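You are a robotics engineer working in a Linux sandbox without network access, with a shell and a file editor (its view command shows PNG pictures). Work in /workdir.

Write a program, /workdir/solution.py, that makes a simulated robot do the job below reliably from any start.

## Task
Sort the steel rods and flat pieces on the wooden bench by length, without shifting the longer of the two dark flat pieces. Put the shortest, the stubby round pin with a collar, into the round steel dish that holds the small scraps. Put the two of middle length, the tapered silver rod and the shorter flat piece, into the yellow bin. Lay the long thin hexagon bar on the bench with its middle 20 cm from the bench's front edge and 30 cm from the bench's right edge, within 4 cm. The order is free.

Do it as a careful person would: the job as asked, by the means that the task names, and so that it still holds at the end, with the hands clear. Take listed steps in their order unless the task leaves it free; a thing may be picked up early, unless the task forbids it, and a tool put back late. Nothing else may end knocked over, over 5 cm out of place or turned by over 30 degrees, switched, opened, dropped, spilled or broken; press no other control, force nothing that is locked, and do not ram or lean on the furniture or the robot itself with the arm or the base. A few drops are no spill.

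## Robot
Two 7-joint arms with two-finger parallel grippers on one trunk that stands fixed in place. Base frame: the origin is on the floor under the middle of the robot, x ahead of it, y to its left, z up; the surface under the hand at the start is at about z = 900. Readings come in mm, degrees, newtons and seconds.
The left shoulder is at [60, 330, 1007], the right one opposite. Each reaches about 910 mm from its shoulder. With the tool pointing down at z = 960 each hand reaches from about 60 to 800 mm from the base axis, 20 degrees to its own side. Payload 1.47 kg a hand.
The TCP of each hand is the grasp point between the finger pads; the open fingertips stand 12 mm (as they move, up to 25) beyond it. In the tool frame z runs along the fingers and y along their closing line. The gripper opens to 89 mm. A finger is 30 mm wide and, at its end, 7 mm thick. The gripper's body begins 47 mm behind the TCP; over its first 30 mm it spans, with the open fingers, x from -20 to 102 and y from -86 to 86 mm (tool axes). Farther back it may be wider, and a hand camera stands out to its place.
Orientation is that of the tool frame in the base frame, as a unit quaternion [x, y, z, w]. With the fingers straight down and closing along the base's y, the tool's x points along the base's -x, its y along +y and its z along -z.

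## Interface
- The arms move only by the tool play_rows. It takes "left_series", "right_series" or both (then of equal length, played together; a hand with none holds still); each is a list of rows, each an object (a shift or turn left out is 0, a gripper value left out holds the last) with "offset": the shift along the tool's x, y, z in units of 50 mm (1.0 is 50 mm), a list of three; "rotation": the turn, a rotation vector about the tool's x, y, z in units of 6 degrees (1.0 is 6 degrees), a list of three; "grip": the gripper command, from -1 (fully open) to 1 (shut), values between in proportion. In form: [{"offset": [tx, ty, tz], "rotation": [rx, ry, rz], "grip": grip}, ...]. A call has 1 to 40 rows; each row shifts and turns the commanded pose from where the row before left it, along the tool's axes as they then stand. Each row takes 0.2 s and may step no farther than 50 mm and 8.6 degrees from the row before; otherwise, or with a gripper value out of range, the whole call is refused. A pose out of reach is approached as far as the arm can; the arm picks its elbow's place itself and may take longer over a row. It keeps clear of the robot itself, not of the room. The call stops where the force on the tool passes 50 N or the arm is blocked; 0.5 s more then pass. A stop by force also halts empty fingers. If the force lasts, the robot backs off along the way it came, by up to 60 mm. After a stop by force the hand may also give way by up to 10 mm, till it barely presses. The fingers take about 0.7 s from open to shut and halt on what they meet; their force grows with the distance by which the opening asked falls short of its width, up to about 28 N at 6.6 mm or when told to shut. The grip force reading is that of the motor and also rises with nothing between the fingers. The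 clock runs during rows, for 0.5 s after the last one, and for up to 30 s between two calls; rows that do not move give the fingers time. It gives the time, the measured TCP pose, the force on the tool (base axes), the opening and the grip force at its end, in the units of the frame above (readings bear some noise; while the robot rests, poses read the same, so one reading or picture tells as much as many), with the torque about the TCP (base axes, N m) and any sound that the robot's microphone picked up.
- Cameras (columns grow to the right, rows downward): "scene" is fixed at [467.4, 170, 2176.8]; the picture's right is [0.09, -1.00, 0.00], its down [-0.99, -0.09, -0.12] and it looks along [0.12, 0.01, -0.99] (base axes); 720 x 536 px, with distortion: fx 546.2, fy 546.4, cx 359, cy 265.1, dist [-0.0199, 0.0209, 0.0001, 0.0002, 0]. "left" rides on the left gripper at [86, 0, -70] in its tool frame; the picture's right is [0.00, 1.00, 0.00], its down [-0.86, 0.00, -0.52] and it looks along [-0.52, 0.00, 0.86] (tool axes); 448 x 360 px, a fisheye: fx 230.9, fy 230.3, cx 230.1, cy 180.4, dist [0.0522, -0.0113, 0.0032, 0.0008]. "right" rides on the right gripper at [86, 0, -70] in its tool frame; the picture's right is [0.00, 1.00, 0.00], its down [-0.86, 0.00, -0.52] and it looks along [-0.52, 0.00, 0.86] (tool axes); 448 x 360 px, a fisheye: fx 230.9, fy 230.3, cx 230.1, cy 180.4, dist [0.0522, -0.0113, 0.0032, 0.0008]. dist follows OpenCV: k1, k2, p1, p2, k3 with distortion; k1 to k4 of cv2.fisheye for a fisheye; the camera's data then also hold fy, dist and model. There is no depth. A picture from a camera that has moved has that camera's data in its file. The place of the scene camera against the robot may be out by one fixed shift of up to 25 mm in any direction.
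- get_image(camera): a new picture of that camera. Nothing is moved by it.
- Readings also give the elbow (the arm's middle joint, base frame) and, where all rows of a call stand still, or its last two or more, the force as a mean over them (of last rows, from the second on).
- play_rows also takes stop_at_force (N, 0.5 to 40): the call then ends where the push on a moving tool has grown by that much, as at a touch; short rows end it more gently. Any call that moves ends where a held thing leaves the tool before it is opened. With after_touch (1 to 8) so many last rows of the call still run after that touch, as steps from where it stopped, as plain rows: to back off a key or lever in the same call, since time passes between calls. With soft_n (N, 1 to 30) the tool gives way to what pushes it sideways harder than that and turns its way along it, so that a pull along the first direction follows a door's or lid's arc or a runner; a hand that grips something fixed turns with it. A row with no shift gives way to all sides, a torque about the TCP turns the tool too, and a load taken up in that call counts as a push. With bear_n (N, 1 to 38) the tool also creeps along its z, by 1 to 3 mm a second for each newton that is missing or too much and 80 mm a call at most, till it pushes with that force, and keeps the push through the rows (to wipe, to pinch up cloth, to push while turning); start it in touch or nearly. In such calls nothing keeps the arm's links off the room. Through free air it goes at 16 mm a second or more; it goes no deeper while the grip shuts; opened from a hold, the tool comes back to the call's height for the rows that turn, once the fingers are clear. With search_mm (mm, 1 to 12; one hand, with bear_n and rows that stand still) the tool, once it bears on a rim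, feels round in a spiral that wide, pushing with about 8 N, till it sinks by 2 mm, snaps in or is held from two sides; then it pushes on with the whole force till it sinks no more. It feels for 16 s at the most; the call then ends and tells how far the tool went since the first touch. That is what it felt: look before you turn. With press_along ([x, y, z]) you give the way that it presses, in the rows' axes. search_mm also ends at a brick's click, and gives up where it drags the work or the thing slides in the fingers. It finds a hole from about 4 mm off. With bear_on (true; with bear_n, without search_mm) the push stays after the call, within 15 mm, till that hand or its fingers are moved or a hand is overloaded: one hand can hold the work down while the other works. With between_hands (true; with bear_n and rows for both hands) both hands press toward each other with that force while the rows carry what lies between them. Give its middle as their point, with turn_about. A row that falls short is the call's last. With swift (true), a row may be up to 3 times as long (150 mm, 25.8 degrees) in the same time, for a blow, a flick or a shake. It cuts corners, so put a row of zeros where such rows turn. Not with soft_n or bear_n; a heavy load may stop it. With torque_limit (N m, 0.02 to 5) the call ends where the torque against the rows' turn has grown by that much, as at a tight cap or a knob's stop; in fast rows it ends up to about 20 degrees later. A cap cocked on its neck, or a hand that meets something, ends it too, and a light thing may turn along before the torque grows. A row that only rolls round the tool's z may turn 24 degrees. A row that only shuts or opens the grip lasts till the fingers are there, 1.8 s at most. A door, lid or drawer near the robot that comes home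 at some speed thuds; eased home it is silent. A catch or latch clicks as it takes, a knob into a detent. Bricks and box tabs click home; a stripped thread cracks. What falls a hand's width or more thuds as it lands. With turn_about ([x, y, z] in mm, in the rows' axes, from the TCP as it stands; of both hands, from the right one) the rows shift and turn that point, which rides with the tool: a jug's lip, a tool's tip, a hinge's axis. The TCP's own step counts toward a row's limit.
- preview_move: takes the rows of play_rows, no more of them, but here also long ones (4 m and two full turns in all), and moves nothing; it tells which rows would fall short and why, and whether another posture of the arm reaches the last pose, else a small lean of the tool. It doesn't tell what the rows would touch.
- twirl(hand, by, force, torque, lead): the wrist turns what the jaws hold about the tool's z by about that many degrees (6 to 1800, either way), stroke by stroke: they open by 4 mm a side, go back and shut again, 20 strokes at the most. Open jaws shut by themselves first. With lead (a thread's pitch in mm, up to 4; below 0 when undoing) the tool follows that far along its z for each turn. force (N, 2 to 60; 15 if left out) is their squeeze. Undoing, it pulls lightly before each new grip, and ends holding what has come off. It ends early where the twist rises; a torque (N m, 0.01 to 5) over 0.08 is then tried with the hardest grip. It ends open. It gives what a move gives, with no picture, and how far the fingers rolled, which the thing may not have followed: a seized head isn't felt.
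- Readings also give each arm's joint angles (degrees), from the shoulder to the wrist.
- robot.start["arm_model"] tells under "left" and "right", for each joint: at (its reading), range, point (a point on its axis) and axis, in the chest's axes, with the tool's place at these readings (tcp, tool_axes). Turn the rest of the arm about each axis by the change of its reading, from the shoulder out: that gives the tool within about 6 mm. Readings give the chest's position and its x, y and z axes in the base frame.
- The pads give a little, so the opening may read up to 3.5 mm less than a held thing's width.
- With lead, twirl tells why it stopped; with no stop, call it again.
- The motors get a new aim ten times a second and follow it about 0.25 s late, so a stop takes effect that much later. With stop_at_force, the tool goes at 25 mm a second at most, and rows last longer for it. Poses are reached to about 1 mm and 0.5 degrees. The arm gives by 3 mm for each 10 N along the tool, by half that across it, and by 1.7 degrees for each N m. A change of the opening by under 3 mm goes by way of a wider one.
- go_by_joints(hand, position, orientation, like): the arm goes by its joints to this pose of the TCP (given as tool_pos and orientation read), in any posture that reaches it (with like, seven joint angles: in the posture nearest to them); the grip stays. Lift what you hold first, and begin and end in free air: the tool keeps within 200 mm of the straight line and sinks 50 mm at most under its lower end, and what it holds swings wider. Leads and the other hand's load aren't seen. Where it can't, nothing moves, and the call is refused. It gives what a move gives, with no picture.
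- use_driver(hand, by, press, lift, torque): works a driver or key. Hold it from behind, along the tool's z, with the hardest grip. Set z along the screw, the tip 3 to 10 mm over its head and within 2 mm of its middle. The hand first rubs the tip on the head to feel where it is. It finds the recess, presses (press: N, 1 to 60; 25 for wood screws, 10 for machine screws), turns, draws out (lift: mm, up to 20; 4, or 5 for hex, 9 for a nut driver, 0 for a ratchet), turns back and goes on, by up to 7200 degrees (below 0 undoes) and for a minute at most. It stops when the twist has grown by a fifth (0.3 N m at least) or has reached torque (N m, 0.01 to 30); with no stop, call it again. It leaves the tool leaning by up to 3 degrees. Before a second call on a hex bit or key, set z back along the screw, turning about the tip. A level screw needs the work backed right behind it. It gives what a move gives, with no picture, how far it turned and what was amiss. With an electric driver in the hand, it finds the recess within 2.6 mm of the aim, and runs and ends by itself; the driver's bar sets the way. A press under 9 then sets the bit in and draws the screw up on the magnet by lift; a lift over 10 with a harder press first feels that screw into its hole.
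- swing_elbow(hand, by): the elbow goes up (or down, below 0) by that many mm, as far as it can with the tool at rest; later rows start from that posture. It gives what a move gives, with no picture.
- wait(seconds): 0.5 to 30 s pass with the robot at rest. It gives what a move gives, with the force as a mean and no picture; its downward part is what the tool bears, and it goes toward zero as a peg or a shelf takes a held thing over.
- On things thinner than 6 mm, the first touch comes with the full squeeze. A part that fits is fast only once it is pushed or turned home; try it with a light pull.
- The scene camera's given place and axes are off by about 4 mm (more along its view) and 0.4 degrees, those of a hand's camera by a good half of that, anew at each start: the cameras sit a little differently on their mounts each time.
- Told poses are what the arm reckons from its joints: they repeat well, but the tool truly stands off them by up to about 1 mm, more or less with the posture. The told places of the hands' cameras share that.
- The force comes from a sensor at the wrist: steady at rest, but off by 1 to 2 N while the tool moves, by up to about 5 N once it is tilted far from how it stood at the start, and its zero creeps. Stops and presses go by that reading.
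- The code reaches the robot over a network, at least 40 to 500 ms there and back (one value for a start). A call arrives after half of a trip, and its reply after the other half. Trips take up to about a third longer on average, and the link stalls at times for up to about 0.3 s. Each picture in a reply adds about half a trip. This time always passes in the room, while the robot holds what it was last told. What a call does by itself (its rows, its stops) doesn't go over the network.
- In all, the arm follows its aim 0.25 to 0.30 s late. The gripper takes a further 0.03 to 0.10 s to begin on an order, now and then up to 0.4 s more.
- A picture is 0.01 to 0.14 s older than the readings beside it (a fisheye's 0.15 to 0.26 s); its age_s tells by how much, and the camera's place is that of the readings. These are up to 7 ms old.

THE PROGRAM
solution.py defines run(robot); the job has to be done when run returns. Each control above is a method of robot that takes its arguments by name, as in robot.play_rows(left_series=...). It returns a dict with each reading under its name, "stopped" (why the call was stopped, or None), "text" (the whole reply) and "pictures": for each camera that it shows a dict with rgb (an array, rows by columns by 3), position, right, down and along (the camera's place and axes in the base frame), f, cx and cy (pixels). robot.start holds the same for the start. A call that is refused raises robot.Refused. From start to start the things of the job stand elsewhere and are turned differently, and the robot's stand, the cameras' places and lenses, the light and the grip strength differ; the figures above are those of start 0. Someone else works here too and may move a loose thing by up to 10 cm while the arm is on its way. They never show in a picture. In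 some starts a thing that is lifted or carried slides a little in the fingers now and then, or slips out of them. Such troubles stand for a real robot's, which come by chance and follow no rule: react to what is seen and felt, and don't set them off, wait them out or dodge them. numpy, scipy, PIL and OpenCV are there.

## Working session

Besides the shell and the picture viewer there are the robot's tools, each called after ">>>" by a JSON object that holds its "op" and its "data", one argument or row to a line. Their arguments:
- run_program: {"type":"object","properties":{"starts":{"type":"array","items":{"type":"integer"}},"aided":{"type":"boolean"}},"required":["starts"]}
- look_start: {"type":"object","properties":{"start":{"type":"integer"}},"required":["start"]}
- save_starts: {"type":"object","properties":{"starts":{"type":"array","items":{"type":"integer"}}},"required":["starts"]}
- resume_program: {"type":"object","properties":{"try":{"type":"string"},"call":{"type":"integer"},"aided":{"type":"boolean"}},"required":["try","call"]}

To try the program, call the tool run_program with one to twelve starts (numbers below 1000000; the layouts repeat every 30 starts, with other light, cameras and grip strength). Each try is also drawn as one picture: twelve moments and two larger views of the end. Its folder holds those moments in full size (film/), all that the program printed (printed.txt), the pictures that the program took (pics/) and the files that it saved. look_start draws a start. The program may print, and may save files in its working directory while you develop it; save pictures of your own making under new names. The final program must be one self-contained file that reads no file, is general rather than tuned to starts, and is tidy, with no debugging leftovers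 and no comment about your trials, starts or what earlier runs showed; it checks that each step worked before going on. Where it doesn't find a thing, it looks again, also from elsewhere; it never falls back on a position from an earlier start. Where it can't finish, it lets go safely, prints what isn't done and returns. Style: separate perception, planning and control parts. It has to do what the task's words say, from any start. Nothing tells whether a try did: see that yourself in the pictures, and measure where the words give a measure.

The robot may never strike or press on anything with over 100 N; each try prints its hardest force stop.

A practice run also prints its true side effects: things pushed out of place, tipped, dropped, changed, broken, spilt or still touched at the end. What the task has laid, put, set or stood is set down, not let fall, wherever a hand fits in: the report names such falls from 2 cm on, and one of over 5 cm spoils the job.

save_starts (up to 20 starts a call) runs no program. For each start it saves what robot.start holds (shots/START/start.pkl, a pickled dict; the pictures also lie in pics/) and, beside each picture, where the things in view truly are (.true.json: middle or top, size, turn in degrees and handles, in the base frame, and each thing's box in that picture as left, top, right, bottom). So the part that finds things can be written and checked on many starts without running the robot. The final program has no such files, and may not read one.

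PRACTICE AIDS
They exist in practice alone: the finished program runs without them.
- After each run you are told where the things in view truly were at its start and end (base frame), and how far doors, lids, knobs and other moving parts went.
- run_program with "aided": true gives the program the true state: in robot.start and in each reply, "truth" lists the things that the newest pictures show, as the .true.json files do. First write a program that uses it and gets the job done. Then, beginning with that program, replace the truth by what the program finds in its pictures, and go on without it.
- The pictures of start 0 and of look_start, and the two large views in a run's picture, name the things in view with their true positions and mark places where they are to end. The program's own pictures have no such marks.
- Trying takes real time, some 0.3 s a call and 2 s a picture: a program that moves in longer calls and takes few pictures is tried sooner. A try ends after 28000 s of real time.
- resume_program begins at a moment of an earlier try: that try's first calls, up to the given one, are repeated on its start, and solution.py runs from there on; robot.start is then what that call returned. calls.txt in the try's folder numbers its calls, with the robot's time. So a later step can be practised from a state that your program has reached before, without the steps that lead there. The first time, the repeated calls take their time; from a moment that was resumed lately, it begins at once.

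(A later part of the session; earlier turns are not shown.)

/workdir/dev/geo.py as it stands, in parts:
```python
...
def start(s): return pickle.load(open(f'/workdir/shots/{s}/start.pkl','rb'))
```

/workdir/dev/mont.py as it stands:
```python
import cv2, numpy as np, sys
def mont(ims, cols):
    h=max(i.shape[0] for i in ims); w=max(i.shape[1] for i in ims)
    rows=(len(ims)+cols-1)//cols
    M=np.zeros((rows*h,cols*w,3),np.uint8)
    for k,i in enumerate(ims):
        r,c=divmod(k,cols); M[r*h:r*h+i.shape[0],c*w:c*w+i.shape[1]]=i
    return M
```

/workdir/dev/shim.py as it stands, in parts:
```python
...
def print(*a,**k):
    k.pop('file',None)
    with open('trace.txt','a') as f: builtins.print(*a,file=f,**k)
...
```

>>> {"op": "run_program", "data": {
  "starts": [72,73,74,75,76,77,78,79,80,81,82,84]
}}

```text
start 72: the program ran to its end; ended at 376 s after 191 calls; force stops 0; side effects: none; picture: runs/032_start72/film.png
truly, at the start (base frame, mm): locating pin middle [550.0, 170.0, 955.0], turned 180.0 degrees; scrap dish middle [710.0, 160.0, 921.0], turned 180.0 degrees; drift pin middle [350.0, 70.0, 914.0], turned -90.0 degrees; offcut bin middle [469.0, 299.0, 962.0], turned -92.0 degrees; sawn flat bar middle [453.0, 9.0, 912.0], turned -90.0 degrees; hexagon bar middle [420.0, -140.0, 910.0], turned 180.0 degrees; fitting bench top top [525.0, -20.0, 900.0], turned -90.0 degrees; flat bar middle [420.0, 40.0, 904.0], turned -180.0 degrees
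truly, at the end (base frame, mm): locating pin middle [708.0, 160.0, 969.0], turned -172.0 degrees; scrap dish middle [710.0, 160.0, 921.0], turned 180.0 degrees; drift pin middle [471.0, 299.0, 928.0], turned -1.0 degrees; offcut bin middle [471.0, 299.0, 962.0], turned -92.0 degrees; sawn flat bar middle [471.0, 300.0, 909.0], turned -1.0 degrees; hexagon bar middle [399.0, -348.0, 910.0], turned 135.0 degrees; fitting bench top top [525.0, -20.0, 900.0], turned -90.0 degrees; flat bar middle [420.0, 40.0, 904.0], turned -180.0 degrees; vice jaw middle [205.0, 720.0, 970.0], slid to -0.0 (shut 0.0, open 80.0); vice screw bar middle [130.0, 720.0, 946.0], turned to -0.0 degrees (shut 0.0, open 200.0)
truly, parts that move: vice jaw slides from 0 (shut) to 80 (open) mm: -0 at the start, -0 to -0 on the way, -0 at the end; vice screw bar turns from 0 (shut) to 200 (open) degrees: -0 at the start, -0 to -0 on the way, -0 at the end
Done: the collared pin is at its goal.
Done: the shorter flat piece is at its goal.
Done: the tapered rod is at its goal.
Done: the hexagon bar is at its goal.

start 73: the program ran to its end; ended at 344 s after 166 calls; force stops 0; side effects: none; picture: runs/032_start73/film.png
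truly, at the start (base frame, mm): locating pin middle [645.0, 134.0, 955.0], turned 71.0 degrees; scrap dish middle [771.0, 278.0, 921.0], turned 13.0 degrees; drift pin middle [335.0, 228.0, 914.0], turned -5.0 degrees; offcut bin middle [381.0, 552.0, 962.0], turned 175.0 degrees; sawn flat bar middle [453.0, 109.0, 912.0], turned -90.0 degrees; hexagon bar middle [420.0, -40.0, 910.0], turned 180.0 degrees; fitting bench top top [525.0, 80.0, 900.0], turned -90.0 degrees; flat bar middle [420.0, 140.0, 904.0], turned 180.0 degrees; lid middle [700.0, 40.0, 1019.0], turned 180.0 degrees
truly, at the end (base frame, mm): locating pin middle [769.0, 279.0, 969.0], turned 89.0 degrees; scrap dish middle [771.0, 278.0, 921.0], turned 13.0 degrees; drift pin middle [387.0, 550.0, 928.0], turned -95.0 degrees; offcut bin middle [383.0, 549.0, 962.0], turned 174.0 degrees; sawn flat bar middle [383.0, 548.0, 909.0], turned 85.0 degrees; hexagon bar middle [401.0, -249.0, 910.0], turned -135.0 degrees; fitting bench top top [525.0, 80.0, 900.0], turned -90.0 degrees; flat bar middle [420.0, 140.0, 904.0], turned 180.0 degrees; vice jaw middle [205.0, 820.0, 970.0], slid to -0.0 (shut 0.0, open 80.0)
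truly, parts that move: vice jaw slides from 0 (shut) to 80 (open) mm: -0 at the start, -0 to -0 on the way, -0 at the end; vice screw bar turns from 0 (shut) to 200 (open) degrees: -0 at the start, -0 to -0 on the way, -0 at the end
Done: the collared pin is at its goal.
Done: the shorter flat piece is at its goal.
Done: the tapered rod is at its goal.
Done: the hexagon bar is at its goal.

start 74: the program ran to its end; ended at 750 s after 378 calls; force stops 0; side effects: none; picture: runs/032_start74/film.png
truly, at the start (base frame, mm): locating pin middle [518.0, 181.0, 955.0], turned 78.0 degrees; scrap dish middle [755.0, 184.0, 921.0], turned 44.0 degrees; drift pin middle [219.0, 188.0, 914.0], turned 93.0 degrees; offcut bin middle [465.0, 437.0, 962.0], turned 33.0 degrees; sawn flat bar middle [453.0, 59.0, 912.0], turned -90.0 degrees; hexagon bar middle [420.0, -90.0, 910.0], turned 180.0 degrees; fitting bench top top [525.0, 30.0, 900.0], turned -90.0 degrees; flat bar middle [420.0, 90.0, 904.0], turned 180.0 degrees; lid middle [700.0, -10.0, 1019.0], turned 180.0 degrees; tin of primer middle [700.0, -10.0, 958.0], turned 180.0 degrees; water jug middle [700.0, -210.0, 972.0], turned -150.0 degrees
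truly, at the end (base frame, mm): locating pin middle [753.0, 185.0, 969.0], turned 87.0 degrees; scrap dish middle [755.0, 184.0, 921.0], turned 44.0 degrees; drift pin middle [464.0, 434.0, 928.0], turned 122.0 degrees; offcut bin middle [464.0, 437.0, 962.0], turned 33.0 degrees; sawn flat bar middle [464.0, 439.0, 909.0], turned -57.0 degrees; hexagon bar middle [404.0, -302.0, 910.0], turned 135.0 degrees; fitting bench top top [525.0, 30.0, 900.0], turned -90.0 degrees; flat bar middle [420.0, 90.0, 904.0], turned 180.0 degrees; vice jaw middle [205.0, 770.0, 970.0], slid to -0.0 (shut 0.0, open 80.0)
truly, parts that move: vice jaw slides from 0 (shut) to 80 (open) mm: -0 at the start, -0 to -0 on the way, -0 at the end; vice screw bar turns from 0 (shut) to 200 (open) degrees: -0 at the start, -0 to -0 on the way, -0 at the end
Looking again: the collared pin has slipped from the fingers.
Looking again: the scrap dish is not where it was.
Looking again: the scrap dish is not where it was.
Done: the collared pin is at its goal.
Done: the shorter flat piece is at its goal.
Done: the tapered rod is at its goal.
Done: the hexagon bar is at its goal.

start 75: the program ran to its end; ended at 353 s after 176 calls; force stops 0; side effects: none; picture: runs/032_start75/film.png
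truly, at the start (base frame, mm): locating pin middle [590.0, 139.0, 955.0], turned -77.0 degrees; scrap dish middle [742.0, 66.0, 921.0], turned -134.0 degrees; drift pin middle [376.0, 125.0, 914.0], turned -167.0 degrees; offcut bin middle [386.0, 465.0, 962.0], turned 35.0 degrees; sawn flat bar middle [452.0, -41.0, 912.0], turned -90.0 degrees; hexagon bar middle [420.0, -190.0, 910.0], turned 180.0 degrees; fitting bench top top [525.0, -70.0, 900.0], turned -90.0 degrees; flat bar middle [420.0, -10.0, 904.0], turned 180.0 degrees; lid middle [700.0, -110.0, 1019.0], turned 180.0 degrees
truly, at the end (base frame, mm): locating pin middle [740.0, 65.0, 969.0], turned -80.0 degrees; scrap dish middle [742.0, 66.0, 921.0], turned -134.0 degrees; drift pin middle [383.0, 464.0, 928.0], turned 124.0 degrees; offcut bin middle [386.0, 466.0, 962.0], turned 35.0 degrees; sawn flat bar middle [387.0, 469.0, 909.0], turned -56.0 degrees; hexagon bar middle [400.0, -397.0, 910.0], turned 135.0 degrees; fitting bench top top [525.0, -70.0, 900.0], turned -90.0 degrees; flat bar middle [420.0, -10.0, 904.0], turned 180.0 degrees; vice jaw middle [205.0, 670.0, 970.0], slid to -0.0 (shut 0.0, open 80.0)
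truly, parts that move: vice jaw slides from 0 (shut) to 80 (open) mm: -0 at the start, -0 to -0 on the way, -0 at the end; vice screw bar turns from 0 (shut) to 200 (open) degrees: -0 at the start, -0 to -0 on the way, -0 at the end
Done: the collared pin is at its goal.
Done: the shorter flat piece is at its goal.
Done: the tapered rod is at its goal.
Done: the hexagon bar is at its goal.

start 76: the simulator could not run this start; take another

start 77: the program ran to its end; ended at 618 s after 309 calls; force stops 0; side effects: none; picture: runs/032_start77/film.png
truly, at the start (base frame, mm): locating pin middle [607.0, 248.0, 955.0], turned -86.0 degrees; scrap dish middle [750.0, 230.0, 921.0], turned -132.0 degrees; drift pin middle [400.0, 120.0, 914.0], turned -90.0 degrees; offcut bin middle [457.0, 405.0, 962.0], turned 22.0 degrees; sawn flat bar middle [503.0, 59.0, 912.0], turned -90.0 degrees; hexagon bar middle [470.0, -90.0, 910.0], turned -180.0 degrees; fitting bench top top [575.0, 30.0, 900.0], turned -90.0 degrees; flat bar middle [470.0, 90.0, 904.0], turned -180.0 degrees
truly, at the end (base frame, mm): locating pin middle [747.0, 232.0, 969.0], turned -107.0 degrees; scrap dish middle [750.0, 230.0, 921.0], turned -132.0 degrees; drift pin middle [458.0, 400.0, 928.0], turned -68.0 degrees; offcut bin middle [456.0, 407.0, 962.0], turned 22.0 degrees; sawn flat bar middle [458.0, 406.0, 909.0], turned -68.0 degrees; hexagon bar middle [450.0, -300.0, 910.0], turned 135.0 degrees; fitting bench top top [575.0, 30.0, 900.0], turned -90.0 degrees; flat bar middle [470.0, 90.0, 904.0], turned -180.0 degrees; vice jaw middle [255.0, 770.0, 970.0], slid to -0.0 (shut 0.0, open 80.0); vice screw bar middle [180.0, 770.0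, 946.0], turned to -0.0 degrees (shut 0.0, open 200.0)
truly, parts that move: vice jaw slides from 0 (shut) to 80 (open) mm: -0 at the start, -0 to -0 on the way, -0 at the end; vice screw bar turns from 0 (shut) to 200 (open) degrees: -0 at the start, -0 to -0 on the way, -0 at the end
Looking again: the shorter flat piece was not met as planned.
Looking again: the tapered rod has slipped from the fingers.
Done: the collared pin is at its goal.
Done: the shorter flat piece is at its goal.
Done: the tapered rod is at its goal.
Done: the hexagon bar is at its goal.

start 78: the program ran to its end; ended at 416 s after 195 calls; force stops 0; side effects: none; picture: runs/032_start78/film.png
truly, at the start (base frame, mm): locating pin middle [779.0, 98.0, 955.0], turned 81.0 degrees; scrap dish middle [789.0, 246.0, 921.0], turned -119.0 degrees; drift pin middle [471.0, 166.0, 914.0], turned -7.0 degrees; offcut bin middle [464.0, 448.0, 962.0], turned 160.0 degrees; sawn flat bar middle [603.0, 59.0, 912.0], turned -90.0 degrees; hexagon bar middle [570.0, -90.0, 910.0], turned 180.0 degrees; fitting bench top top [675.0, 30.0, 900.0], turned -90.0 degrees; flat bar middle [570.0, 90.0, 904.0], turned 180.0 degrees
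truly, at the end (base frame, mm): locating pin middle [788.0, 245.0, 969.0], turned 92.0 degrees; scrap dish middle [789.0, 246.0, 921.0], turned -119.0 degrees; drift pin middle [466.0, 441.0, 928.0], turned -111.0 degrees; offcut bin middle [464.0, 443.0, 962.0], turned 160.0 degrees; sawn flat bar middle [464.0, 442.0, 909.0], turned 70.0 degrees; hexagon bar middle [545.0, -301.0, 910.0], turned 135.0 degrees; fitting bench top top [675.0, 30.0, 900.0], turned -90.0 degrees; flat bar middle [570.0, 90.0, 904.0], turned 180.0 degrees; vice jaw middle [355.0, 770.0, 970.0], slid to -0.0 (shut 0.0, open 80.0); vice screw bar middle [280.0, 770.0, 946.0], turned to -0.0 degrees (shut 0.0, open 200.0)
truly, parts that move: vice jaw slides from 0 (shut) to 80 (open) mm: -0 at the start, -0 to -0 on the way, -0 at the end; vice screw bar turns from 0 (shut) to 200 (open) degrees: -0 at the start, -0 to -0 on the way, -0 at the end
Done: the collared pin is at its goal.
Done: the shorter flat piece is at its goal.
Done: the tapered rod is at its goal.
Done: the hexagon bar is at its goal.

start 79: the program ran to its end; ended at 324 s after 167 calls; force stops 0; side effects: none; picture: runs/032_start79/film.png
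truly, at the start (base frame, mm): locating pin middle [504.0, 203.0, 955.0], turned -83.0 degrees; scrap dish middle [789.0, 118.0, 921.0], turned 154.0 degrees; drift pin middle [330.0, 108.0, 914.0], turned 1.0 degrees; offcut bin middle [488.0, 378.0, 962.0], turned 53.0 degrees; sawn flat bar middle [502.0, -41.0, 912.0], turned -90.0 degrees; hexagon bar middle [470.0, -190.0, 910.0], turned 180.0 degrees; fitting bench top top [575.0, -70.0, 900.0], turned -90.0 degrees; flat bar middle [470.0, -10.0, 904.0], turned 180.0 degrees
truly, at the end (base frame, mm): locating pin middle [790.0, 116.0, 969.0], turned -98.0 degrees; scrap dish middle [789.0, 118.0, 921.0], turned 154.0 degrees; drift pin middle [492.0, 374.0, 928.0], turned -37.0 degrees; offcut bin middle [487.0, 379.0, 962.0], turned 53.0 degrees; sawn flat bar middle [486.0, 380.0, 909.0], turned -37.0 degrees; hexagon bar middle [447.0, -399.0, 910.0], turned 135.0 degrees; fitting bench top top [575.0, -70.0, 900.0], turned -90.0 degrees; flat bar middle [470.0, -10.0, 904.0], turned 180.0 degrees; vice jaw middle [255.0, 670.0, 970.0], slid to -0.0 (shut 0.0, open 80.0)
truly, parts that move: vice jaw slides from 0 (shut) to 80 (open) mm: -0 at the start, -0 to -0 on the way, -0 at the end; vice screw bar turns from 0 (shut) to 200 (open) degrees: -0 at the start, -0 to -0 on the way, -0 at the end
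Done: the collared pin is at its goal.
Done: the shorter flat piece is at its goal.
Done: the tapered rod is at its goal.
Done: the hexagon bar is at its goal.

start 80: the program ran to its end; ended at 347 s after 185 calls; force stops 0; side effects: none; picture: runs/032_start80/film.png
truly, at the start (base frame, mm): locating pin middle [563.0, 244.0, 955.0], turned 101.0 degrees; scrap dish middle [735.0, 140.0, 921.0], turned -174.0 degrees; drift pin middle [410.0, 299.0, 914.0], turned 149.0 degrees; offcut bin middle [381.0, 515.0, 962.0], turned 38.0 degrees; sawn flat bar middle [453.0, 59.0, 912.0], turned -90.0 degrees; hexagon bar middle [420.0, -90.0, 910.0], turned 180.0 degrees; fitting bench top top [525.0, 30.0, 900.0], turned -90.0 degrees; flat bar middle [420.0, 90.0, 904.0], turned 180.0 degrees; lid middle [700.0, -10.0, 1019.0], turned 180.0 degrees; tin of primer middle [700.0, -10.0, 958.0], turned 180.0 degrees; water jug middle [700.0, -210.0, 972.0], turned -150.0 degrees
truly, at the end (base frame, mm): locating pin middle [734.0, 136.0, 969.0], turned 76.0 degrees; scrap dish middle [735.0, 140.0, 921.0], turned -174.0 degrees; drift pin middle [380.0, 516.0, 928.0], turned 127.0 degrees; offcut bin middle [381.0, 515.0, 962.0], turned 38.0 degrees; sawn flat bar middle [383.0, 516.0, 909.0], turned -53.0 degrees; hexagon bar middle [402.0, -293.0, 910.0], turned -135.0 degrees; fitting bench top top [525.0, 30.0, 900.0], turned -90.0 degrees; flat bar middle [420.0, 90.0, 904.0], turned 180.0 degrees; vice jaw middle [205.0, 770.0, 970.0], slid to -0.0 (shut 0.0, open 80.0); vice screw bar middle [130.0, 770.0, 946.0], turned to -0.0 degrees (shut 0.0, open 200.0)
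truly, parts that move: vice jaw slides from 0 (shut) to 80 (open) mm: -0 at the start, -0 to -0 on the way, -0 at the end; vice screw bar turns from 0 (shut) to 200 (open) degrees: -0 at the start, -0 to -0 on the way, -0 at the end
Done: the collared pin is at its goal.
Done: the shorter flat piece is at its goal.
Done: the tapered rod is at its goal.
Done: the hexagon bar is at its goal.

start 81: the program ran to its end; ended at 523 s after 242 calls; force stops 0; side effects: none; picture: runs/032_start81/film.png
truly, at the start (base frame, mm): locating pin middle [658.0, 170.0, 955.0], turned -68.0 degrees; scrap dish middle [797.0, 130.0, 921.0], turned -163.0 degrees; drift pin middle [430.0, 173.0, 914.0], turned 0.0 degrees; offcut bin middle [485.0, 364.0, 962.0], turned 49.0 degrees; sawn flat bar middle [503.0, 9.0, 912.0], turned -90.0 degrees; hexagon bar middle [470.0, -140.0, 910.0], turned 180.0 degrees; fitting bench top top [575.0, -20.0, 900.0], turned -90.0 degrees; flat bar middle [470.0, 40.0, 904.0], turned 180.0 degrees; lid middle [750.0, -60.0, 1019.0], turned 180.0 degrees
truly, at the end (base frame, mm): locating pin middle [796.0, 129.0, 969.0], turned -86.0 degrees; scrap dish middle [797.0, 130.0, 921.0], turned -163.0 degrees; drift pin middle [538.0, 362.0, 928.0], turned -43.0 degrees; offcut bin middle [536.0, 363.0, 962.0], turned 47.0 degrees; sawn flat bar middle [538.0, 363.0, 909.0], turned -43.0 degrees; hexagon bar middle [450.0, -348.0, 910.0], turned -135.0 degrees; fitting bench top top [575.0, -20.0, 900.0], turned -90.0 degrees; flat bar middle [470.0, 40.0, 904.0], turned 180.0 degrees; vice jaw middle [255.0, 720.0, 970.0], slid to -0.0 (shut 0.0, open 80.0); vice screw bar middle [180.0, 720.0, 946.0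], turned to -0.0 degrees (shut 0.0, open 200.0)
truly, parts that move: vice jaw slides from 0 (shut) to 80 (open) mm: -0 at the start, -0 to -0 on the way, -0 at the end; vice screw bar turns from 0 (shut) to 200 (open) degrees: -0 at the start, -0 to -0 on the way, -0 at the end
Looking again: the left arm was stopped on its way.
Looking again: the collared pin is not where it was.
Done: the collared pin is at its goal.
Done: the shorter flat piece is at its goal.
Done: the tapered rod is at its goal.
Done: the hexagon bar is at its goal.

start 82: the program ran to its end; ended at 354 s after 198 calls; force stops 0; side effects: none; picture: runs/032_start82/film.png
truly, at the start (base frame, mm): locating pin middle [527.0, 323.0, 955.0], turned 11.0 degrees; scrap dish middle [853.0, 174.0, 921.0], turned -133.0 degrees; drift pin middle [345.0, 241.0, 914.0], turned 88.0 degrees; offcut bin middle [555.0, 518.0, 962.0], turned 11.0 degrees; sawn flat bar middle [553.0, 59.0, 912.0], turned -90.0 degrees; hexagon bar middle [520.0, -90.0, 910.0], turned 180.0 degrees; fitting bench top top [625.0, 30.0, 900.0], turned -90.0 degrees; flat bar middle [520.0, 90.0, 904.0], turned 180.0 degrees
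truly, at the end (base frame, mm): locating pin middle [850.0, 174.0, 969.0], turned -25.0 degrees; scrap dish middle [853.0, 174.0, 921.0], turned -133.0 degrees; drift pin middle [555.0, 515.0, 928.0], turned 101.0 degrees; offcut bin middle [555.0, 518.0, 962.0], turned 11.0 degrees; sawn flat bar middle [557.0, 519.0, 909.0], turned -80.0 degrees; hexagon bar middle [498.0, -301.0, 910.0], turned -135.0 degrees; fitting bench top top [625.0, 30.0, 900.0], turned -90.0 degrees; flat bar middle [520.0, 90.0, 904.0], turned 180.0 degrees; vice jaw middle [305.0, 770.0, 970.0], slid to -0.0 (shut 0.0, open 80.0); vice screw bar middle [230.0, 770.0, 946.0], turned to -0.0 degrees (shut 0.0, open 200.0)
truly, parts that move: vice jaw slides from 0 (shut) to 80 (open) mm: -0 at the start, -0 to -0 on the way, -0 at the end; vice screw bar turns from 0 (shut) to 200 (open) degrees: -0 at the start, -0 to -0 on the way, -0 at the end
Done: the collared pin is at its goal.
Done: the shorter flat piece is at its goal.
Done: the tapered rod is at its goal.
Done: the hexagon bar is at its goal.

start 84: the program ran to its end; ended at 437 s after 208 calls; force stops 0; side effects: none; picture: runs/032_start84/film.png
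truly, at the start (base frame, mm): locating pin middle [589.0, 273.0, 955.0], turned 178.0 degrees; scrap dish middle [756.0, 153.0, 921.0], turned -108.0 degrees; drift pin middle [473.0, 379.0, 914.0], turned 46.0 degrees; offcut bin middle [432.0, 596.0, 962.0], turned -91.0 degrees; sawn flat bar middle [453.0, 59.0, 912.0], turned -90.0 degrees; hexagon bar middle [420.0, -90.0, 910.0], turned -180.0 degrees; fitting bench top top [525.0, 30.0, 900.0], turned -90.0 degrees; flat bar middle [420.0, 90.0, 904.0], turned -180.0 degrees; lid middle [700.0, -10.0, 1019.0], turned -180.0 degrees; tin of primer middle [700.0, -10.0, 958.0], turned -180.0 degrees; water jug middle [700.0, -210.0, 972.0], turned -150.0 degrees
truly, at the end (base frame, mm): locating pin middle [754.0, 154.0, 969.0], turned 152.0 degrees; scrap dish middle [756.0, 153.0, 921.0], turned -108.0 degrees; drift pin middle [437.0, 597.0, 928.0], turned -1.0 degrees; offcut bin middle [436.0, 596.0, 962.0], turned -91.0 degrees; sawn flat bar middle [436.0, 597.0, 909.0], turned 179.0 degrees; hexagon bar middle [401.0, -299.0, 910.0], turned 135.0 degrees; fitting bench top top [525.0, 30.0, 900.0], turned -90.0 degrees; flat bar middle [420.0, 90.0, 904.0], turned -180.0 degrees; vice jaw middle [205.0, 770.0, 970.0], slid to -0.0 (shut 0.0, open 80.0); vice screw bar middle [130.0, 770.0, 946.0], turned to -0.0 degrees (shut 0.0, open 200.0)
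truly, parts that move: vice jaw slides from 0 (shut) to 80 (open) mm: -0 at the start, -0 to -0 on the way, -0 at the end; vice screw bar turns from 0 (shut) to 200 (open) degrees: -0 at the start, -0 to -0 on the way, -0 at the end
Looking again: the shorter flat piece is not where it was.
Done: the collared pin is at its goal.
Done: the shorter flat piece is at its goal.
Done: the tapered rod is at its goal.
Done: the hexagon bar is at its goal.
```

```bash
cd /workdir; ls runs/032_start81 runs/032_start81/film; head -c 5000 runs/032_start81/calls.txt; cat dev/calls.py; grep -c . /tmp/t3_0.out /tmp/t3_1.out; grep DIFF /tmp/t3_*.out
```

```text
runs/032_start81:
calls.txt
film
film.png
pics
printed.txt
solution.py

runs/032_start81/film:
00_0s.png
01_19s.png
02_42s.png
03_83s.png
04_109s.png
05_129s.png
06_191s.png
07_224s.png
08_306s.png
09_360s.png
10_445s.png
11_523s.png
1 3.5 s go_by_joints
2 7.1 s go_by_joints
3 8.9 s go_by_joints
4 10.7 s go_by_joints
5 12.2 s go_by_joints
6 12.5 s get_image
7 14.6 s go_by_joints
8 16.4 s go_by_joints
9 16.7 s get_image
10 18.5 s go_by_joints
11 20.6 s go_by_joints
12 22.2 s go_by_joints
13 23.8 s go_by_joints
14 24.0 s get_image
15 26.1 s go_by_joints
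16 27.7 s go_by_joints
17 28.0 s get_image
18 30.1 s go_by_joints
19 32.4 s go_by_joints
20 32.7 s get_image
21 34.8 s go_by_joints
22 35.1 s get_image
23 38.0 s go_by_joints
24 39.7 s go_by_joints
25 41.7 s go_by_joints
26 44.2 s go_by_joints
27 44.5 s get_image
28 46.4 s go_by_joints
29 47.9 s go_by_joints
30 48.2 s get_image
31 76.9 s go_by_joints
32 78.3 s go_by_joints
33 79.6 s play_rows
34 81.8 s go_by_joints
35 83.5 s go_by_joints
36 83.8 s get_image
37 85.9 s go_by_joints
38 88.3 s go_by_joints
39 88.6 s get_image
40 91.3 s go_by_joints
41 92.7 s go_by_joints
42 93.0 s get_image
43 94.8 s go_by_joints
44 97.0 s go_by_joints
45 97.3 s get_image
46 99.2 s go_by_joints
47 99.5 s get_image
48 101.5 s go_by_joints
49 101.8 s get_image
50 104.0 s go_by_joints
51 105.8 s go_by_joints
52 108.6 s go_by_joints
53 110.3 s go_by_joints
54 110.6 s get_image
55 113.4 s go_by_joints
56 115.0 s go_by_joints
57 115.3 s get_image
58 117.3 s go_by_joints
59 118.9 s go_by_joints
60 119.2 s get_image
61 120.9 s go_by_joints
62 122.3 s go_by_joints
63 122.6 s get_image
64 124.5 s go_by_joints
65 127.1 s go_by_joints
66 129.0 s play_rows
67 129.3 s get_image
68 161.1 s go_by_joints
69 163.8 s go_by_joints
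70 166.2 s go_by_joints
71 168.3 s go_by_joints
72 170.9 s go_by_joints
73 171.9 s play_rows
74 174.2 s play_rows
75 174.5 s get_image
76 177.0 s go_by_joints
77 178.5 s go_by_joints
78 180.0 s play_rows
79 180.3 s get_image
80 182.3 s go_by_joints
81 184.2 s go_by_joints
82 184.5 s get_image
83 186.2 s go_by_joints
84 188.6 s go_by_joints
85 188.9 s get_image
86 190.7 s go_by_joints
87 192.3 s go_by_joints
88 192.6 s get_image
89 194.7 s go_by_joints
90 195.0 s get_image
91 197.7 s go_by_joints
92 198.0 s get_image
93 200.1 s go_by_joints
94 201.9 s go_by_joints
95 204.6 s go_by_joints
96 206.2 s go_by_joints
97 208.0 s go_by_joints
98 208.3 s get_image
99 211.0 s go_by_joints
100 212.6 s go_by_joints
101 212.9 s get_image
102 215.4 s go_by_joints
103 217.7 s go_by_joints
104 218.0 s get_image
105 219.7 s go_by_joints
106 222.0 s go_by_joints
107 222.2 s get_image
108 224.1 s go_by_joints
109 225.9 s go_by_joints
110 226.2 s get_image
111 256.6 s go_by_joints
112 258.6 s go_by_joints
113 260.4 s go_by_joints
114 262.2 s go_by_joints
115 263.9 s go_by_joints
116 265.1 s play_rows
117 266.6 s play_rows
118 266.9 s get_image
119 273.1 s play_rows
120 273.4 s get_image
121 275.2 s play_rows
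122 277.4 s play_rows
123 277.7 s get_image
124 280.9 s play_rows
125 281.2 s get_image
126 283.1 s play_rows
127 289.1 s play_rows
128 292.9 s play_rows
129 294.2 s wait
130 295.4 s play_rows
131 296.9 s play_rows
132 300.1 s play_rows
133 300.4 s get_image
134 304.2 s go_by_joints
135 306.1 s go_by_joints
136 307.7 s play_rows
137 308.0 s get_image
138 310.1 s play_rows
139 313.7 s play_rows
140 314.0 s get_image
141 316.2 s play_rows
142 318.2 s play_rows
143 318.5 s get_image
144 321.3 s play_rows
145 324.0 s play_rows
146 326.8 s play_rows
147 328.3 s go_by_joints
148 328.6 s get_image
149 329.9 s play_rows
150 338.0 s play_rows
151 339.9 s play_rows
152 341.2 s wait
153 342.2 s play_rows
154 343.5 s wait
155 344.6 s play_rows
156 345.9 s wait
157 348.3 s play_rows
158 349.9 s play_rows
159 353.8 s play_rows
160 354.1 s get_image
161 356.6 s play_rows
162 358.4 s go_by_joints
163 360.1 s go_by_joints
164 361.4 s play_rows
165 361.7 s get_image
166 365.9 s play_rows
167 366.2 s get_image
168 368.1 s play_rows
169 370.1 s play_rows
170 370.4 s get_image
171 372.9 s play_rows
172 375.2 s play_rows
173 377.6 s play_rows
174 379.2 s go_by_joints
175 380.5 s play_rows
176 380.8 s get_image
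177 382.1 s play_rows
178 387.6 s play_rows
179 392.4 s play_rows
180 393.6 s wait
181 394.7 s play_rows
182 396.0 s wait
183 397.0 s play_rows
184 398.3 s wait
185 400.6 s play_rows
186 401.6 s play_rows
187 404.9 s play_rows
188 405.2 s get_image
189 408.0 s go_by_joints
190 409.5 s go_by_joints
191 411.4 s go_by_joints
192 414.0 s go_by_joints
193 416.2 s play_rows
194 416.5 s get_image
195 420.6 s play_rows
196 420.9 s get_image
197 422.8 s play_rows
198 424.8 s play_rows
199 425.1 s get_image
200 427.7 s play_rows
201 429.8 s play_rows
202 431.1 s go_by_joints
203 431.4 s get_image
204 434.0 s play_rows
205 436.9 s play_rows
206 438.1 s wait
207 439.2 s play_rows
208 440.2 s play_rows
209 441.5 s wait
210 444.2 s play_rows
211 445.5 s play_rows
212 447.5 s play_rows
213 447.8 s get_image
214 450.1 s go_by_joints
215 451.9 s go_by_joints
216 453.3 s play_rows
217 453.6 s get_image
218 455.6 s go_by_joints
219 457.2 s go_by_joints
220 457.5 s get_image
221 460.1 s go_by_joints
222 461.6 s go_by_joints
223 461.9 s get_image
224 464.8"""calls.py RUN: lists pictures of an unlogged run with call numbers, times and camera places."""
import sys,json,glob,os
r=sys.argv[1]; calls=[l.split() for l in open(f'/workdir/runs/{r}/calls.txt')]
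pics=sorted((p for p in glob.glob(f'/workdir/runs/{r}/pics/*.json') if not os.path.basename(p).startswith('000')),key=lambda p:int(os.path.basename(p).split('_')[0]))
k=0; between=''
for c in calls:
    if c[3]=='get_image':
        j=json.load(open(pics[k])); print(c[0],c[1],between,os.path.basename(pics[k])[:-5],[round(x) for x in j['position']]); k+=1; between=''
    else: between+=c[3][0]
/tmp/t3_0.out:208
/tmp/t3_1.out:216
/tmp/t3_0.out:013_start16 31 tapered 47 3s DIFF now [-0.3 -0.7 -0.2] up 0.00 was [ 3.8 -3.3  1.9] up 0.01 true tilt 0 z 928.0
/tmp/t3_0.out:013_start21 15 shorter 34 4s DIFF now [-1.6  2.1  0. ] up 0.00 was [ 0.1  0.5 -4. ] up 0.00 true tilt 0 z 909.0
/tmp/t3_0.out:013_start21 33 shorter 34 5s DIFF now [-2.6  2.9  0. ] up 0.00 was [ 3.7 -2.8 -4. ] up 0.00 true tilt 0 z 909.0
/tmp/t3_0.out:013_start23 21 shorter 34 4s DIFF now [2.3 1.4 0. ] up 0.00 was [ 2.3  1.4 -4. ] up 0.00 true tilt 0 z 909.0
/tmp/t3_0.out:013_start23 33 shorter 34 5s DIFF now [ 1.6 -0.8  0. ] up 0.00 was [ 1.6 -0.7 -4. ] up 0.00 true tilt 0 z 909.0
/tmp/t3_0.out:013_start26 19 shorter 34 26s DIFF now [-1.7  3.1  0. ] up 0.00 was [ 87.3 -20.8  -4. ] up 0.00 true tilt 0 z 909.0
/tmp/t3_0.out:013_start26 30 shorter 34 7s DIFF now [-2.2  2.   0. ] up 0.00 was [ 87.9 -21.1  -4. ] up 0.00 true tilt 0 z 909.0
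/tmp/t3_0.out:013_start26 39 shorter 34 9s DIFF now [-2.   2.3  0. ] up 0.00 was [ 86.4 -19.2  -4. ] up 0.00 true tilt 0 z 909.0
/tmp/t3_0.out:013_start26 39 tapered 47 12s DIFF now [ -2.2   1.3 -10. ] up 0.00 was [-3.   2.  -5.9] up -0.01 true tilt 0 z 928.0
/tmp/t3_0.out:025_start83 35 tapered 47 3s DIFF now [-0.9 -0.7  1. ] up 0.00 was MISSING true tilt 3 z 917.0
/tmp/t3_1.out:013_start19 30 shorter 34 3s DIFF now [1.2 0.9 0. ] up 0.00 was [ 1.2  0.8 -4. ] up 0.00 true tilt 0 z 909.0
/tmp/t3_1.out:013_start22 25 shorter 34 3s DIFF now [-0.3  0.2  0. ] up 0.00 was [-0.4  0.1  3.5] up -0.01 true tilt 0 z 909.0
/tmp/t3_1.out:028_start71 1 collare 201 12s DIFF now [ 1.8 -0.6  0.6] up 0.41 was [  2.3   8.1 -23. ] up -0.03 true tilt 65 z 943.0
```

View /workdir/runs/032_start81/film.png

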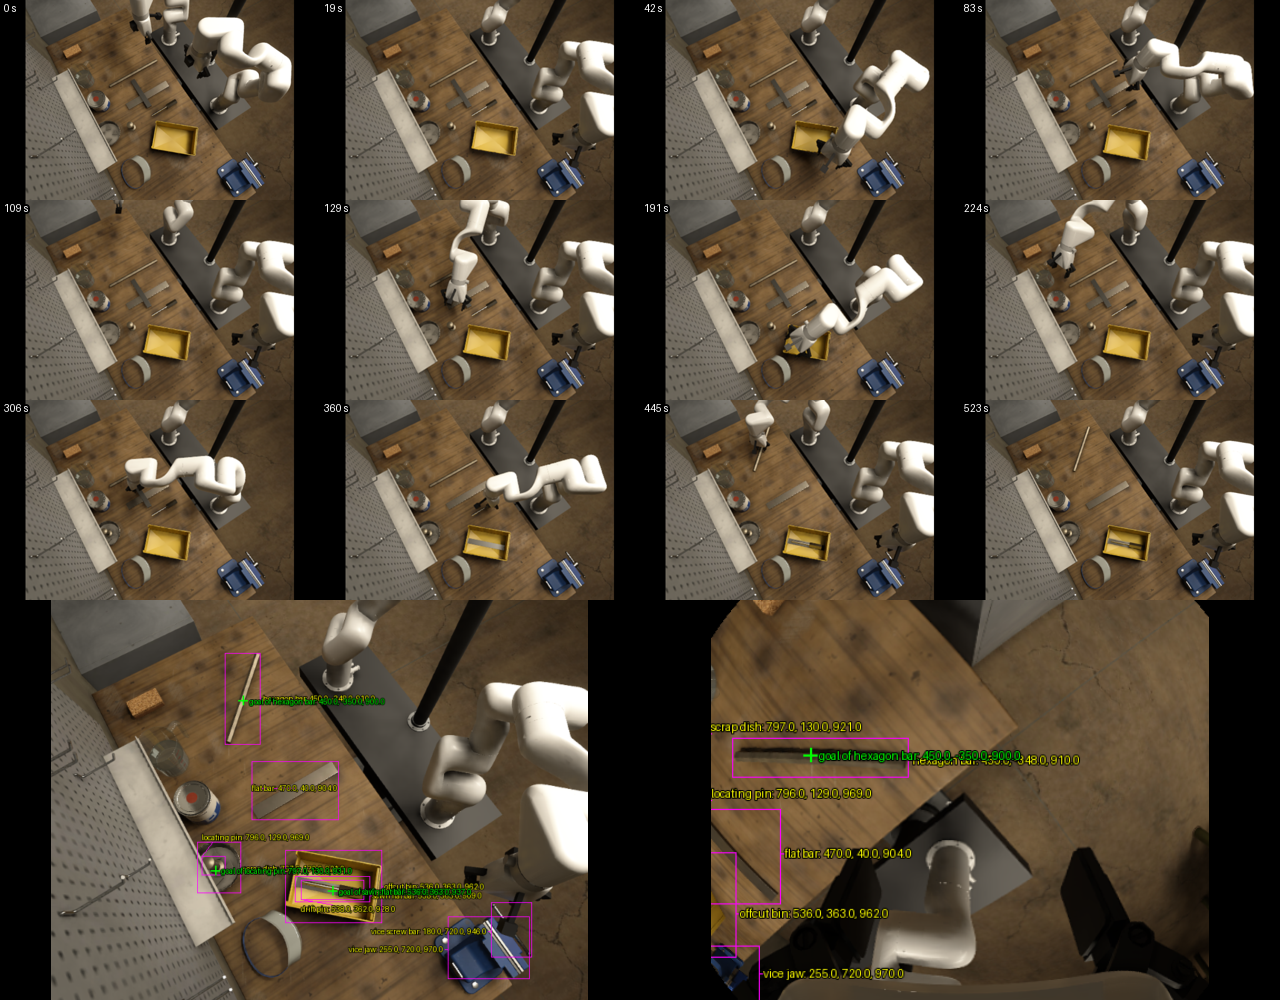

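```bash
cd /workdir; python dev/calls.py 032_start81 | head -32; cat dev/pm.py; cat runs/032_start81/printed.txt
```

```text
6 12.5 ggggg 008_left [401, 151, 1299]
9 16.7 gg 011_left [402, 460, 1299]
14 24.0 gggg 018_right [400, -150, 1300]
17 28.0 gg 021_right [400, -450, 1300]
20 32.7 gg 025_right [645, -152, 1220]
22 35.1 g 027_right [644, -452, 1220]
27 44.5 gggg 034_left [647, 152, 1220]
30 48.2 gg 038_left [647, 462, 1219]
36 83.8 ggpgg 046_left [437, 101, 1279]
39 88.6 gg 049_left [437, 410, 1279]
42 93.0 gg 053_left [632, 100, 1220]
45 97.3 gg 057_left [632, 409, 1220]
47 99.5 g 059_left [662, 168, 1169]
49 101.8 g 062_left [584, 190, 1170]
54 110.6 gggg 068_right [435, -201, 1280]
57 115.3 gg 072_right [435, -500, 1280]
60 119.2 gg 075_right [630, -200, 1221]
63 122.6 gg 079_right [630, -499, 1220]
67 129.3 ggp 084_right [598, 118, 1171]
75 174.5 gggggpp 094_left [653, 169, 1145]
79 180.3 ggp 099_left [417, 200, 1279]
82 184.5 gg 102_left [417, 510, 1279]
85 188.9 gg 105_left [612, 202, 1219]
88 192.6 gg 109_left [611, 511, 1220]
90 195.0 g 111_left [660, 171, 1169]
92 198.0 g 113_left [584, 191, 1170]
98 208.3 ggggg 120_right [414, -101, 1280]
101 212.9 gg 124_right [415, -399, 1280]
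104 218.0 gg 127_right [610, -101, 1220]
107 222.2 gg 130_right [610, -400, 1220]
110 226.2 gg 134_right [598, 118, 1170]
118 266.9 gggggpp 143_left [653, 168, 1145]
import sys; sys.path.insert(0,'/workdir/dev')
from mont import mont; import cv2,glob
ims=[]
for n in sys.argv[2:]:
    p=glob.glob(f'/workdir/runs/{sys.argv[1]}/pics/{int(n):03d}_*.png')[0]; im=cv2.imread(p); cv2.putText(im,n,(5,350),0,0.7,(0,255,0),2); ims.append(im)
cv2.imwrite('/workdir/v/m.png',mont(ims,4))
Looking again: the left arm was stopped on its way.
Looking again: the collared pin is not where it was.
Done: the collared pin is at its goal.
Done: the shorter flat piece is at its goal.
Done: the tapered rod is at its goal.
Done: the hexagon bar is at its goal.
```

```bash
cd /workdir; python dev/pm.py 032_start81 11 38 46 49 53 57 59 62 84 94 102 109; ls runs/032_start81/pics | head -70 | tr '\n' ' '
```

```text
000_left.json 000_left.png 000_right.json 000_right.png 000_scene.json 000_scene.png 008_left.json 008_left.png 011_left.json 011_left.png 018_right.json 018_right.png 021_right.json 021_right.png 025_right.json 025_right.png 027_right.json 027_right.png 034_left.json 034_left.png 038_left.json 038_left.png 046_left.json 046_left.png 049_left.json 049_left.png 053_left.json 053_left.png 057_left.json 057_left.png 059_left.json 059_left.png 062_left.json 062_left.png 068_right.json 068_right.png 072_right.json 072_right.png 075_right.json 075_right.png 079_right.json 079_right.png 084_right.json 084_right.png 094_left.json 094_left.png 099_left.json 099_left.png 102_left.json 102_left.png 105_left.json 105_left.png 109_left.json 109_left.png 111_left.json 111_left.png 113_left.json 113_left.png 120_right.json 120_right.png 124_right.json 124_right.png 127_right.json 127_right.png 130_right.json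 130_right.png 134_right.json 134_right.png 143_left.json 143_left.png 
```

View /workdir/v/m.png

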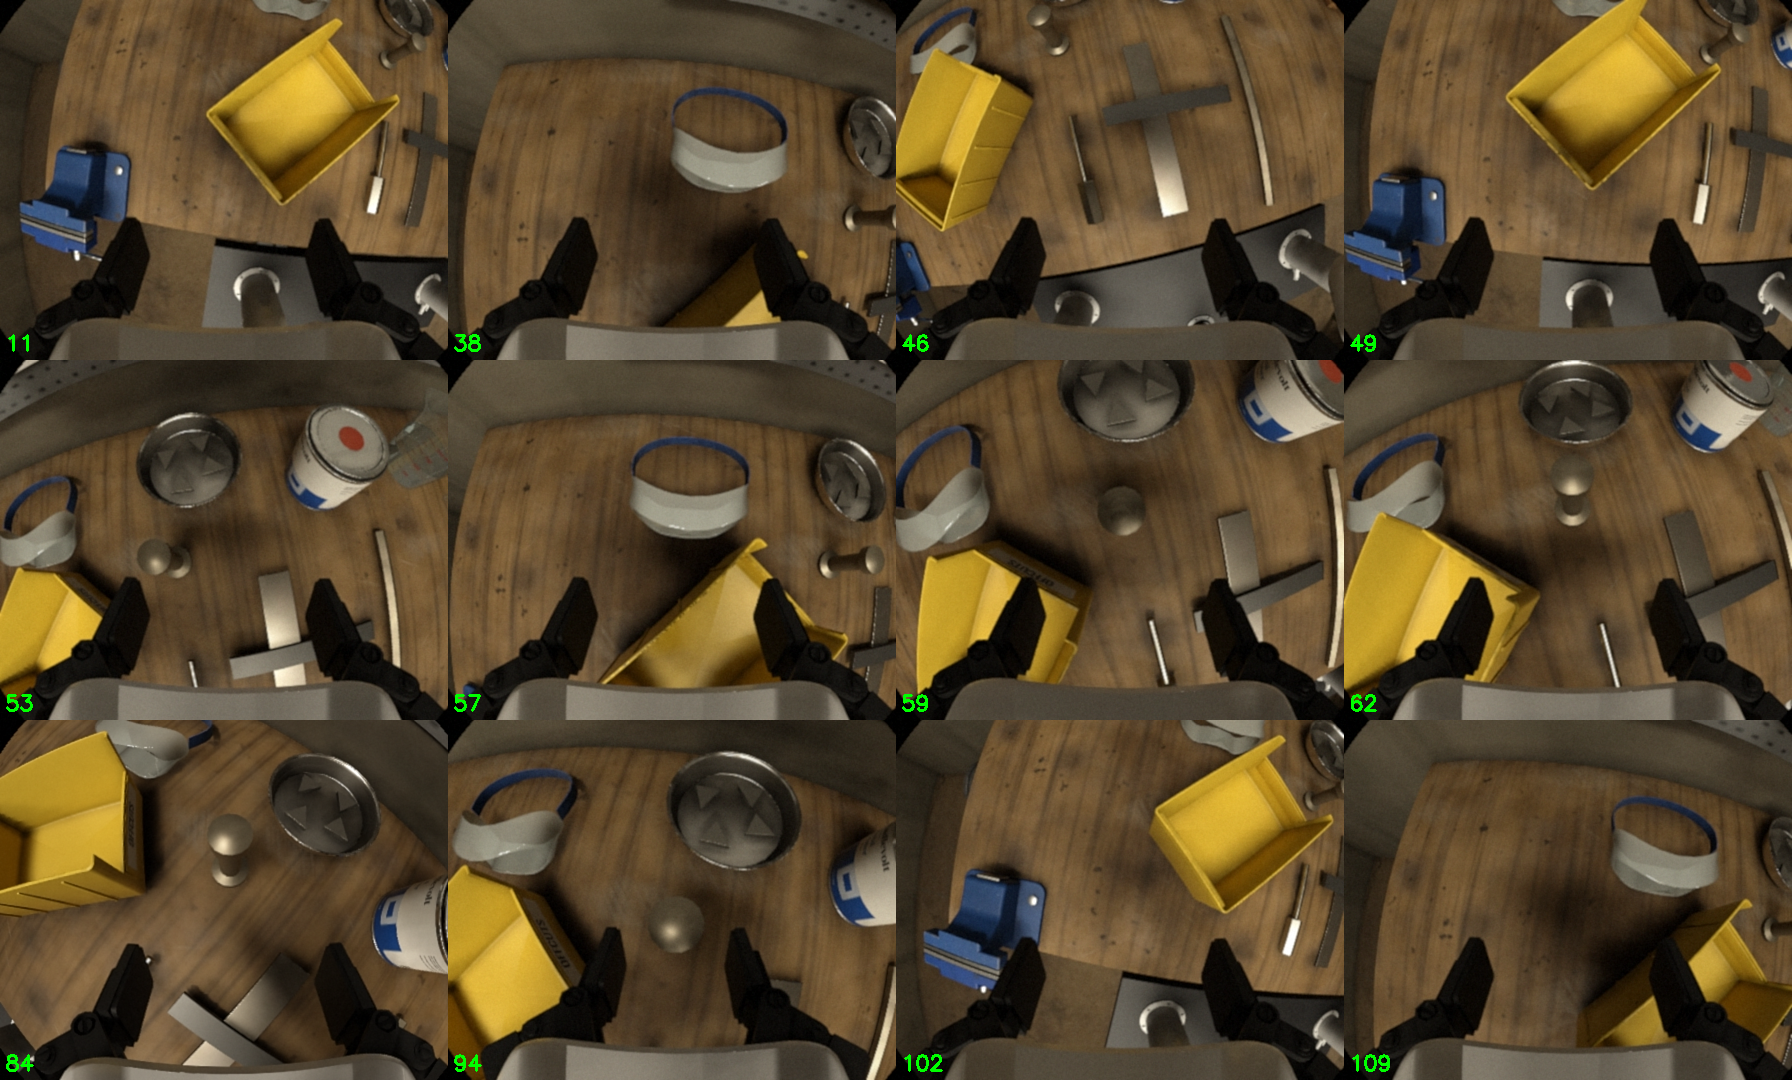

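```bash
cd /workdir; cat /tmp/peek.py; cat > /tmp/peek2.py <<'E'
def run(robot):
    print(robot.start.get("text"))
    print("stopped", robot.start.get("stopped"))
    r = robot.get_image(camera="scene")
    for t in r.get("truth") or []:
        if t["name"] in ("offcut bin", "locating pin", "scrap dish", "drift pin"):
            print(t["name"], t["centre"], t["yaw"])
    robot.get_image(camera="left")
E
cp /tmp/peek2.py solution.py
```

```text
def run(robot):
    s=robot.start
    print(s.get('text','')[:900])
    for cam in ('left','right'):
        r=robot.get_image(camera=cam)
        for t in r.get('truth') or []:
            if t['name'] in ('locating pin','scrap dish','sawn flat bar','offcut bin','drift pin','steel offcut'): print(cam,t['name'],t['centre'],t['yaw'],t['tilt'])
```

>>> {"op": "resume_program", "data": {
  "try": "032_start81",
  "call": 32,
  "aided": true
}}

```text
start 81: the program ran to its end; ended at 79 s after 2 calls; force stops 0; side effects: none; picture: runs/033_start81/film.png
truly, at the start (base frame, mm): locating pin middle [658.0, 170.0, 955.0], turned -68.0 degrees; scrap dish middle [797.0, 130.0, 921.0], turned -163.0 degrees; drift pin middle [430.0, 173.0, 914.0], turned 0.0 degrees; offcut bin middle [485.0, 364.0, 962.0], turned 49.0 degrees; sawn flat bar middle [503.0, 9.0, 912.0], turned -90.0 degrees; hexagon bar middle [470.0, -140.0, 910.0], turned 180.0 degrees; fitting bench top top [575.0, -20.0, 900.0], turned -90.0 degrees; flat bar middle [470.0, 40.0, 904.0], turned 180.0 degrees; lid middle [750.0, -60.0, 1019.0], turned 180.0 degrees
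truly, at the end (base frame, mm): locating pin middle [658.0, 170.0, 955.0], turned -68.0 degrees; scrap dish middle [797.0, 130.0, 921.0], turned -163.0 degrees; drift pin middle [430.0, 173.0, 914.0], turned 0.0 degrees; offcut bin middle [536.0, 358.0, 962.0], turned 49.0 degrees; sawn flat bar middle [503.0, 9.0, 912.0], turned -90.0 degrees; hexagon bar middle [470.0, -140.0, 910.0], turned 180.0 degrees; fitting bench top top [575.0, -20.0, 900.0], turned -90.0 degrees; flat bar middle [470.0, 40.0, 904.0], turned 180.0 degrees; steel offcut middle [768.0, 145.0, 918.0], turned -93.0 degrees; steel offcut middle [780.0, 100.0, 918.0], turned 47.0 degrees; steel offcut middle [813.0, 159.0, 918.0], turned -163.0 degrees; lid middle [750.0, -60.0, 1019.0], turned 180.0 degrees; steel offcut middle [830.0, 115.0, 918.0], turned -23.0 degrees; safety goggles middle [760.0, 400.0, 937.0], turned -90.0 degrees; tin of primer middle [750.0, -60.0, 958.0], turned 180.0 degrees
truly, parts that move: vice jaw slides from 0 (shut) to 80 (open) mm: -0 at the start, -0 to -0 on the way, -0 at the end; vice screw bar turns from 0 (shut) to 200 (open) degrees: -0 at the start, -0 to -0 on the way, -0 at the end
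t: 78.3
left_tool_pos: [595.6, 172.4, 1074.1]
left_orientation: [0.94, -0.023, 0.341, 0.008]
left_ft_force: [0.4, -0.4, -0.1]
left_torque: [0.03, 0.05, 0.03]
left_width: 88.8
left_grip_force: 0.0
left_joint angles: [17.6, -9.0, 0.4, 125.4, -22.0, 26.5, 31.7]
left_elbow: [65.0, 328.2, 1305.0]
right_tool_pos: [270.7, -559.5, 1219.9]
right_orientation: [0.936, -0.341, 0.08, 0.029]
right_ft_force: [0.0, -0.2, 0.0]
right_torque: [0.02, 0.0, 0.0]
right_width: 88.8
right_grip_force: 0.1
right_joint angles: [-46.6, -32.5, -1.1, 106.7, 0.6, 96.1, -7.4]
right_elbow: [-19.1, -247.9, 1281.9]
chest position: [-0.0, -0.0, 1006.9]
chest axes: [[1.0, -0.0001, 0.0], [0.0001, 1.0, 0.0001], [0.0, -0.0001, 1.0]]
stopped None
locating pin [658.0, 170.0, 955.0] -68.0
scrap dish [797.0, 130.0, 921.0] -163.0
drift pin [430.0, 173.0, 914.0] 0.0
offcut bin [536.0, 358.0, 962.0] 49.0
```

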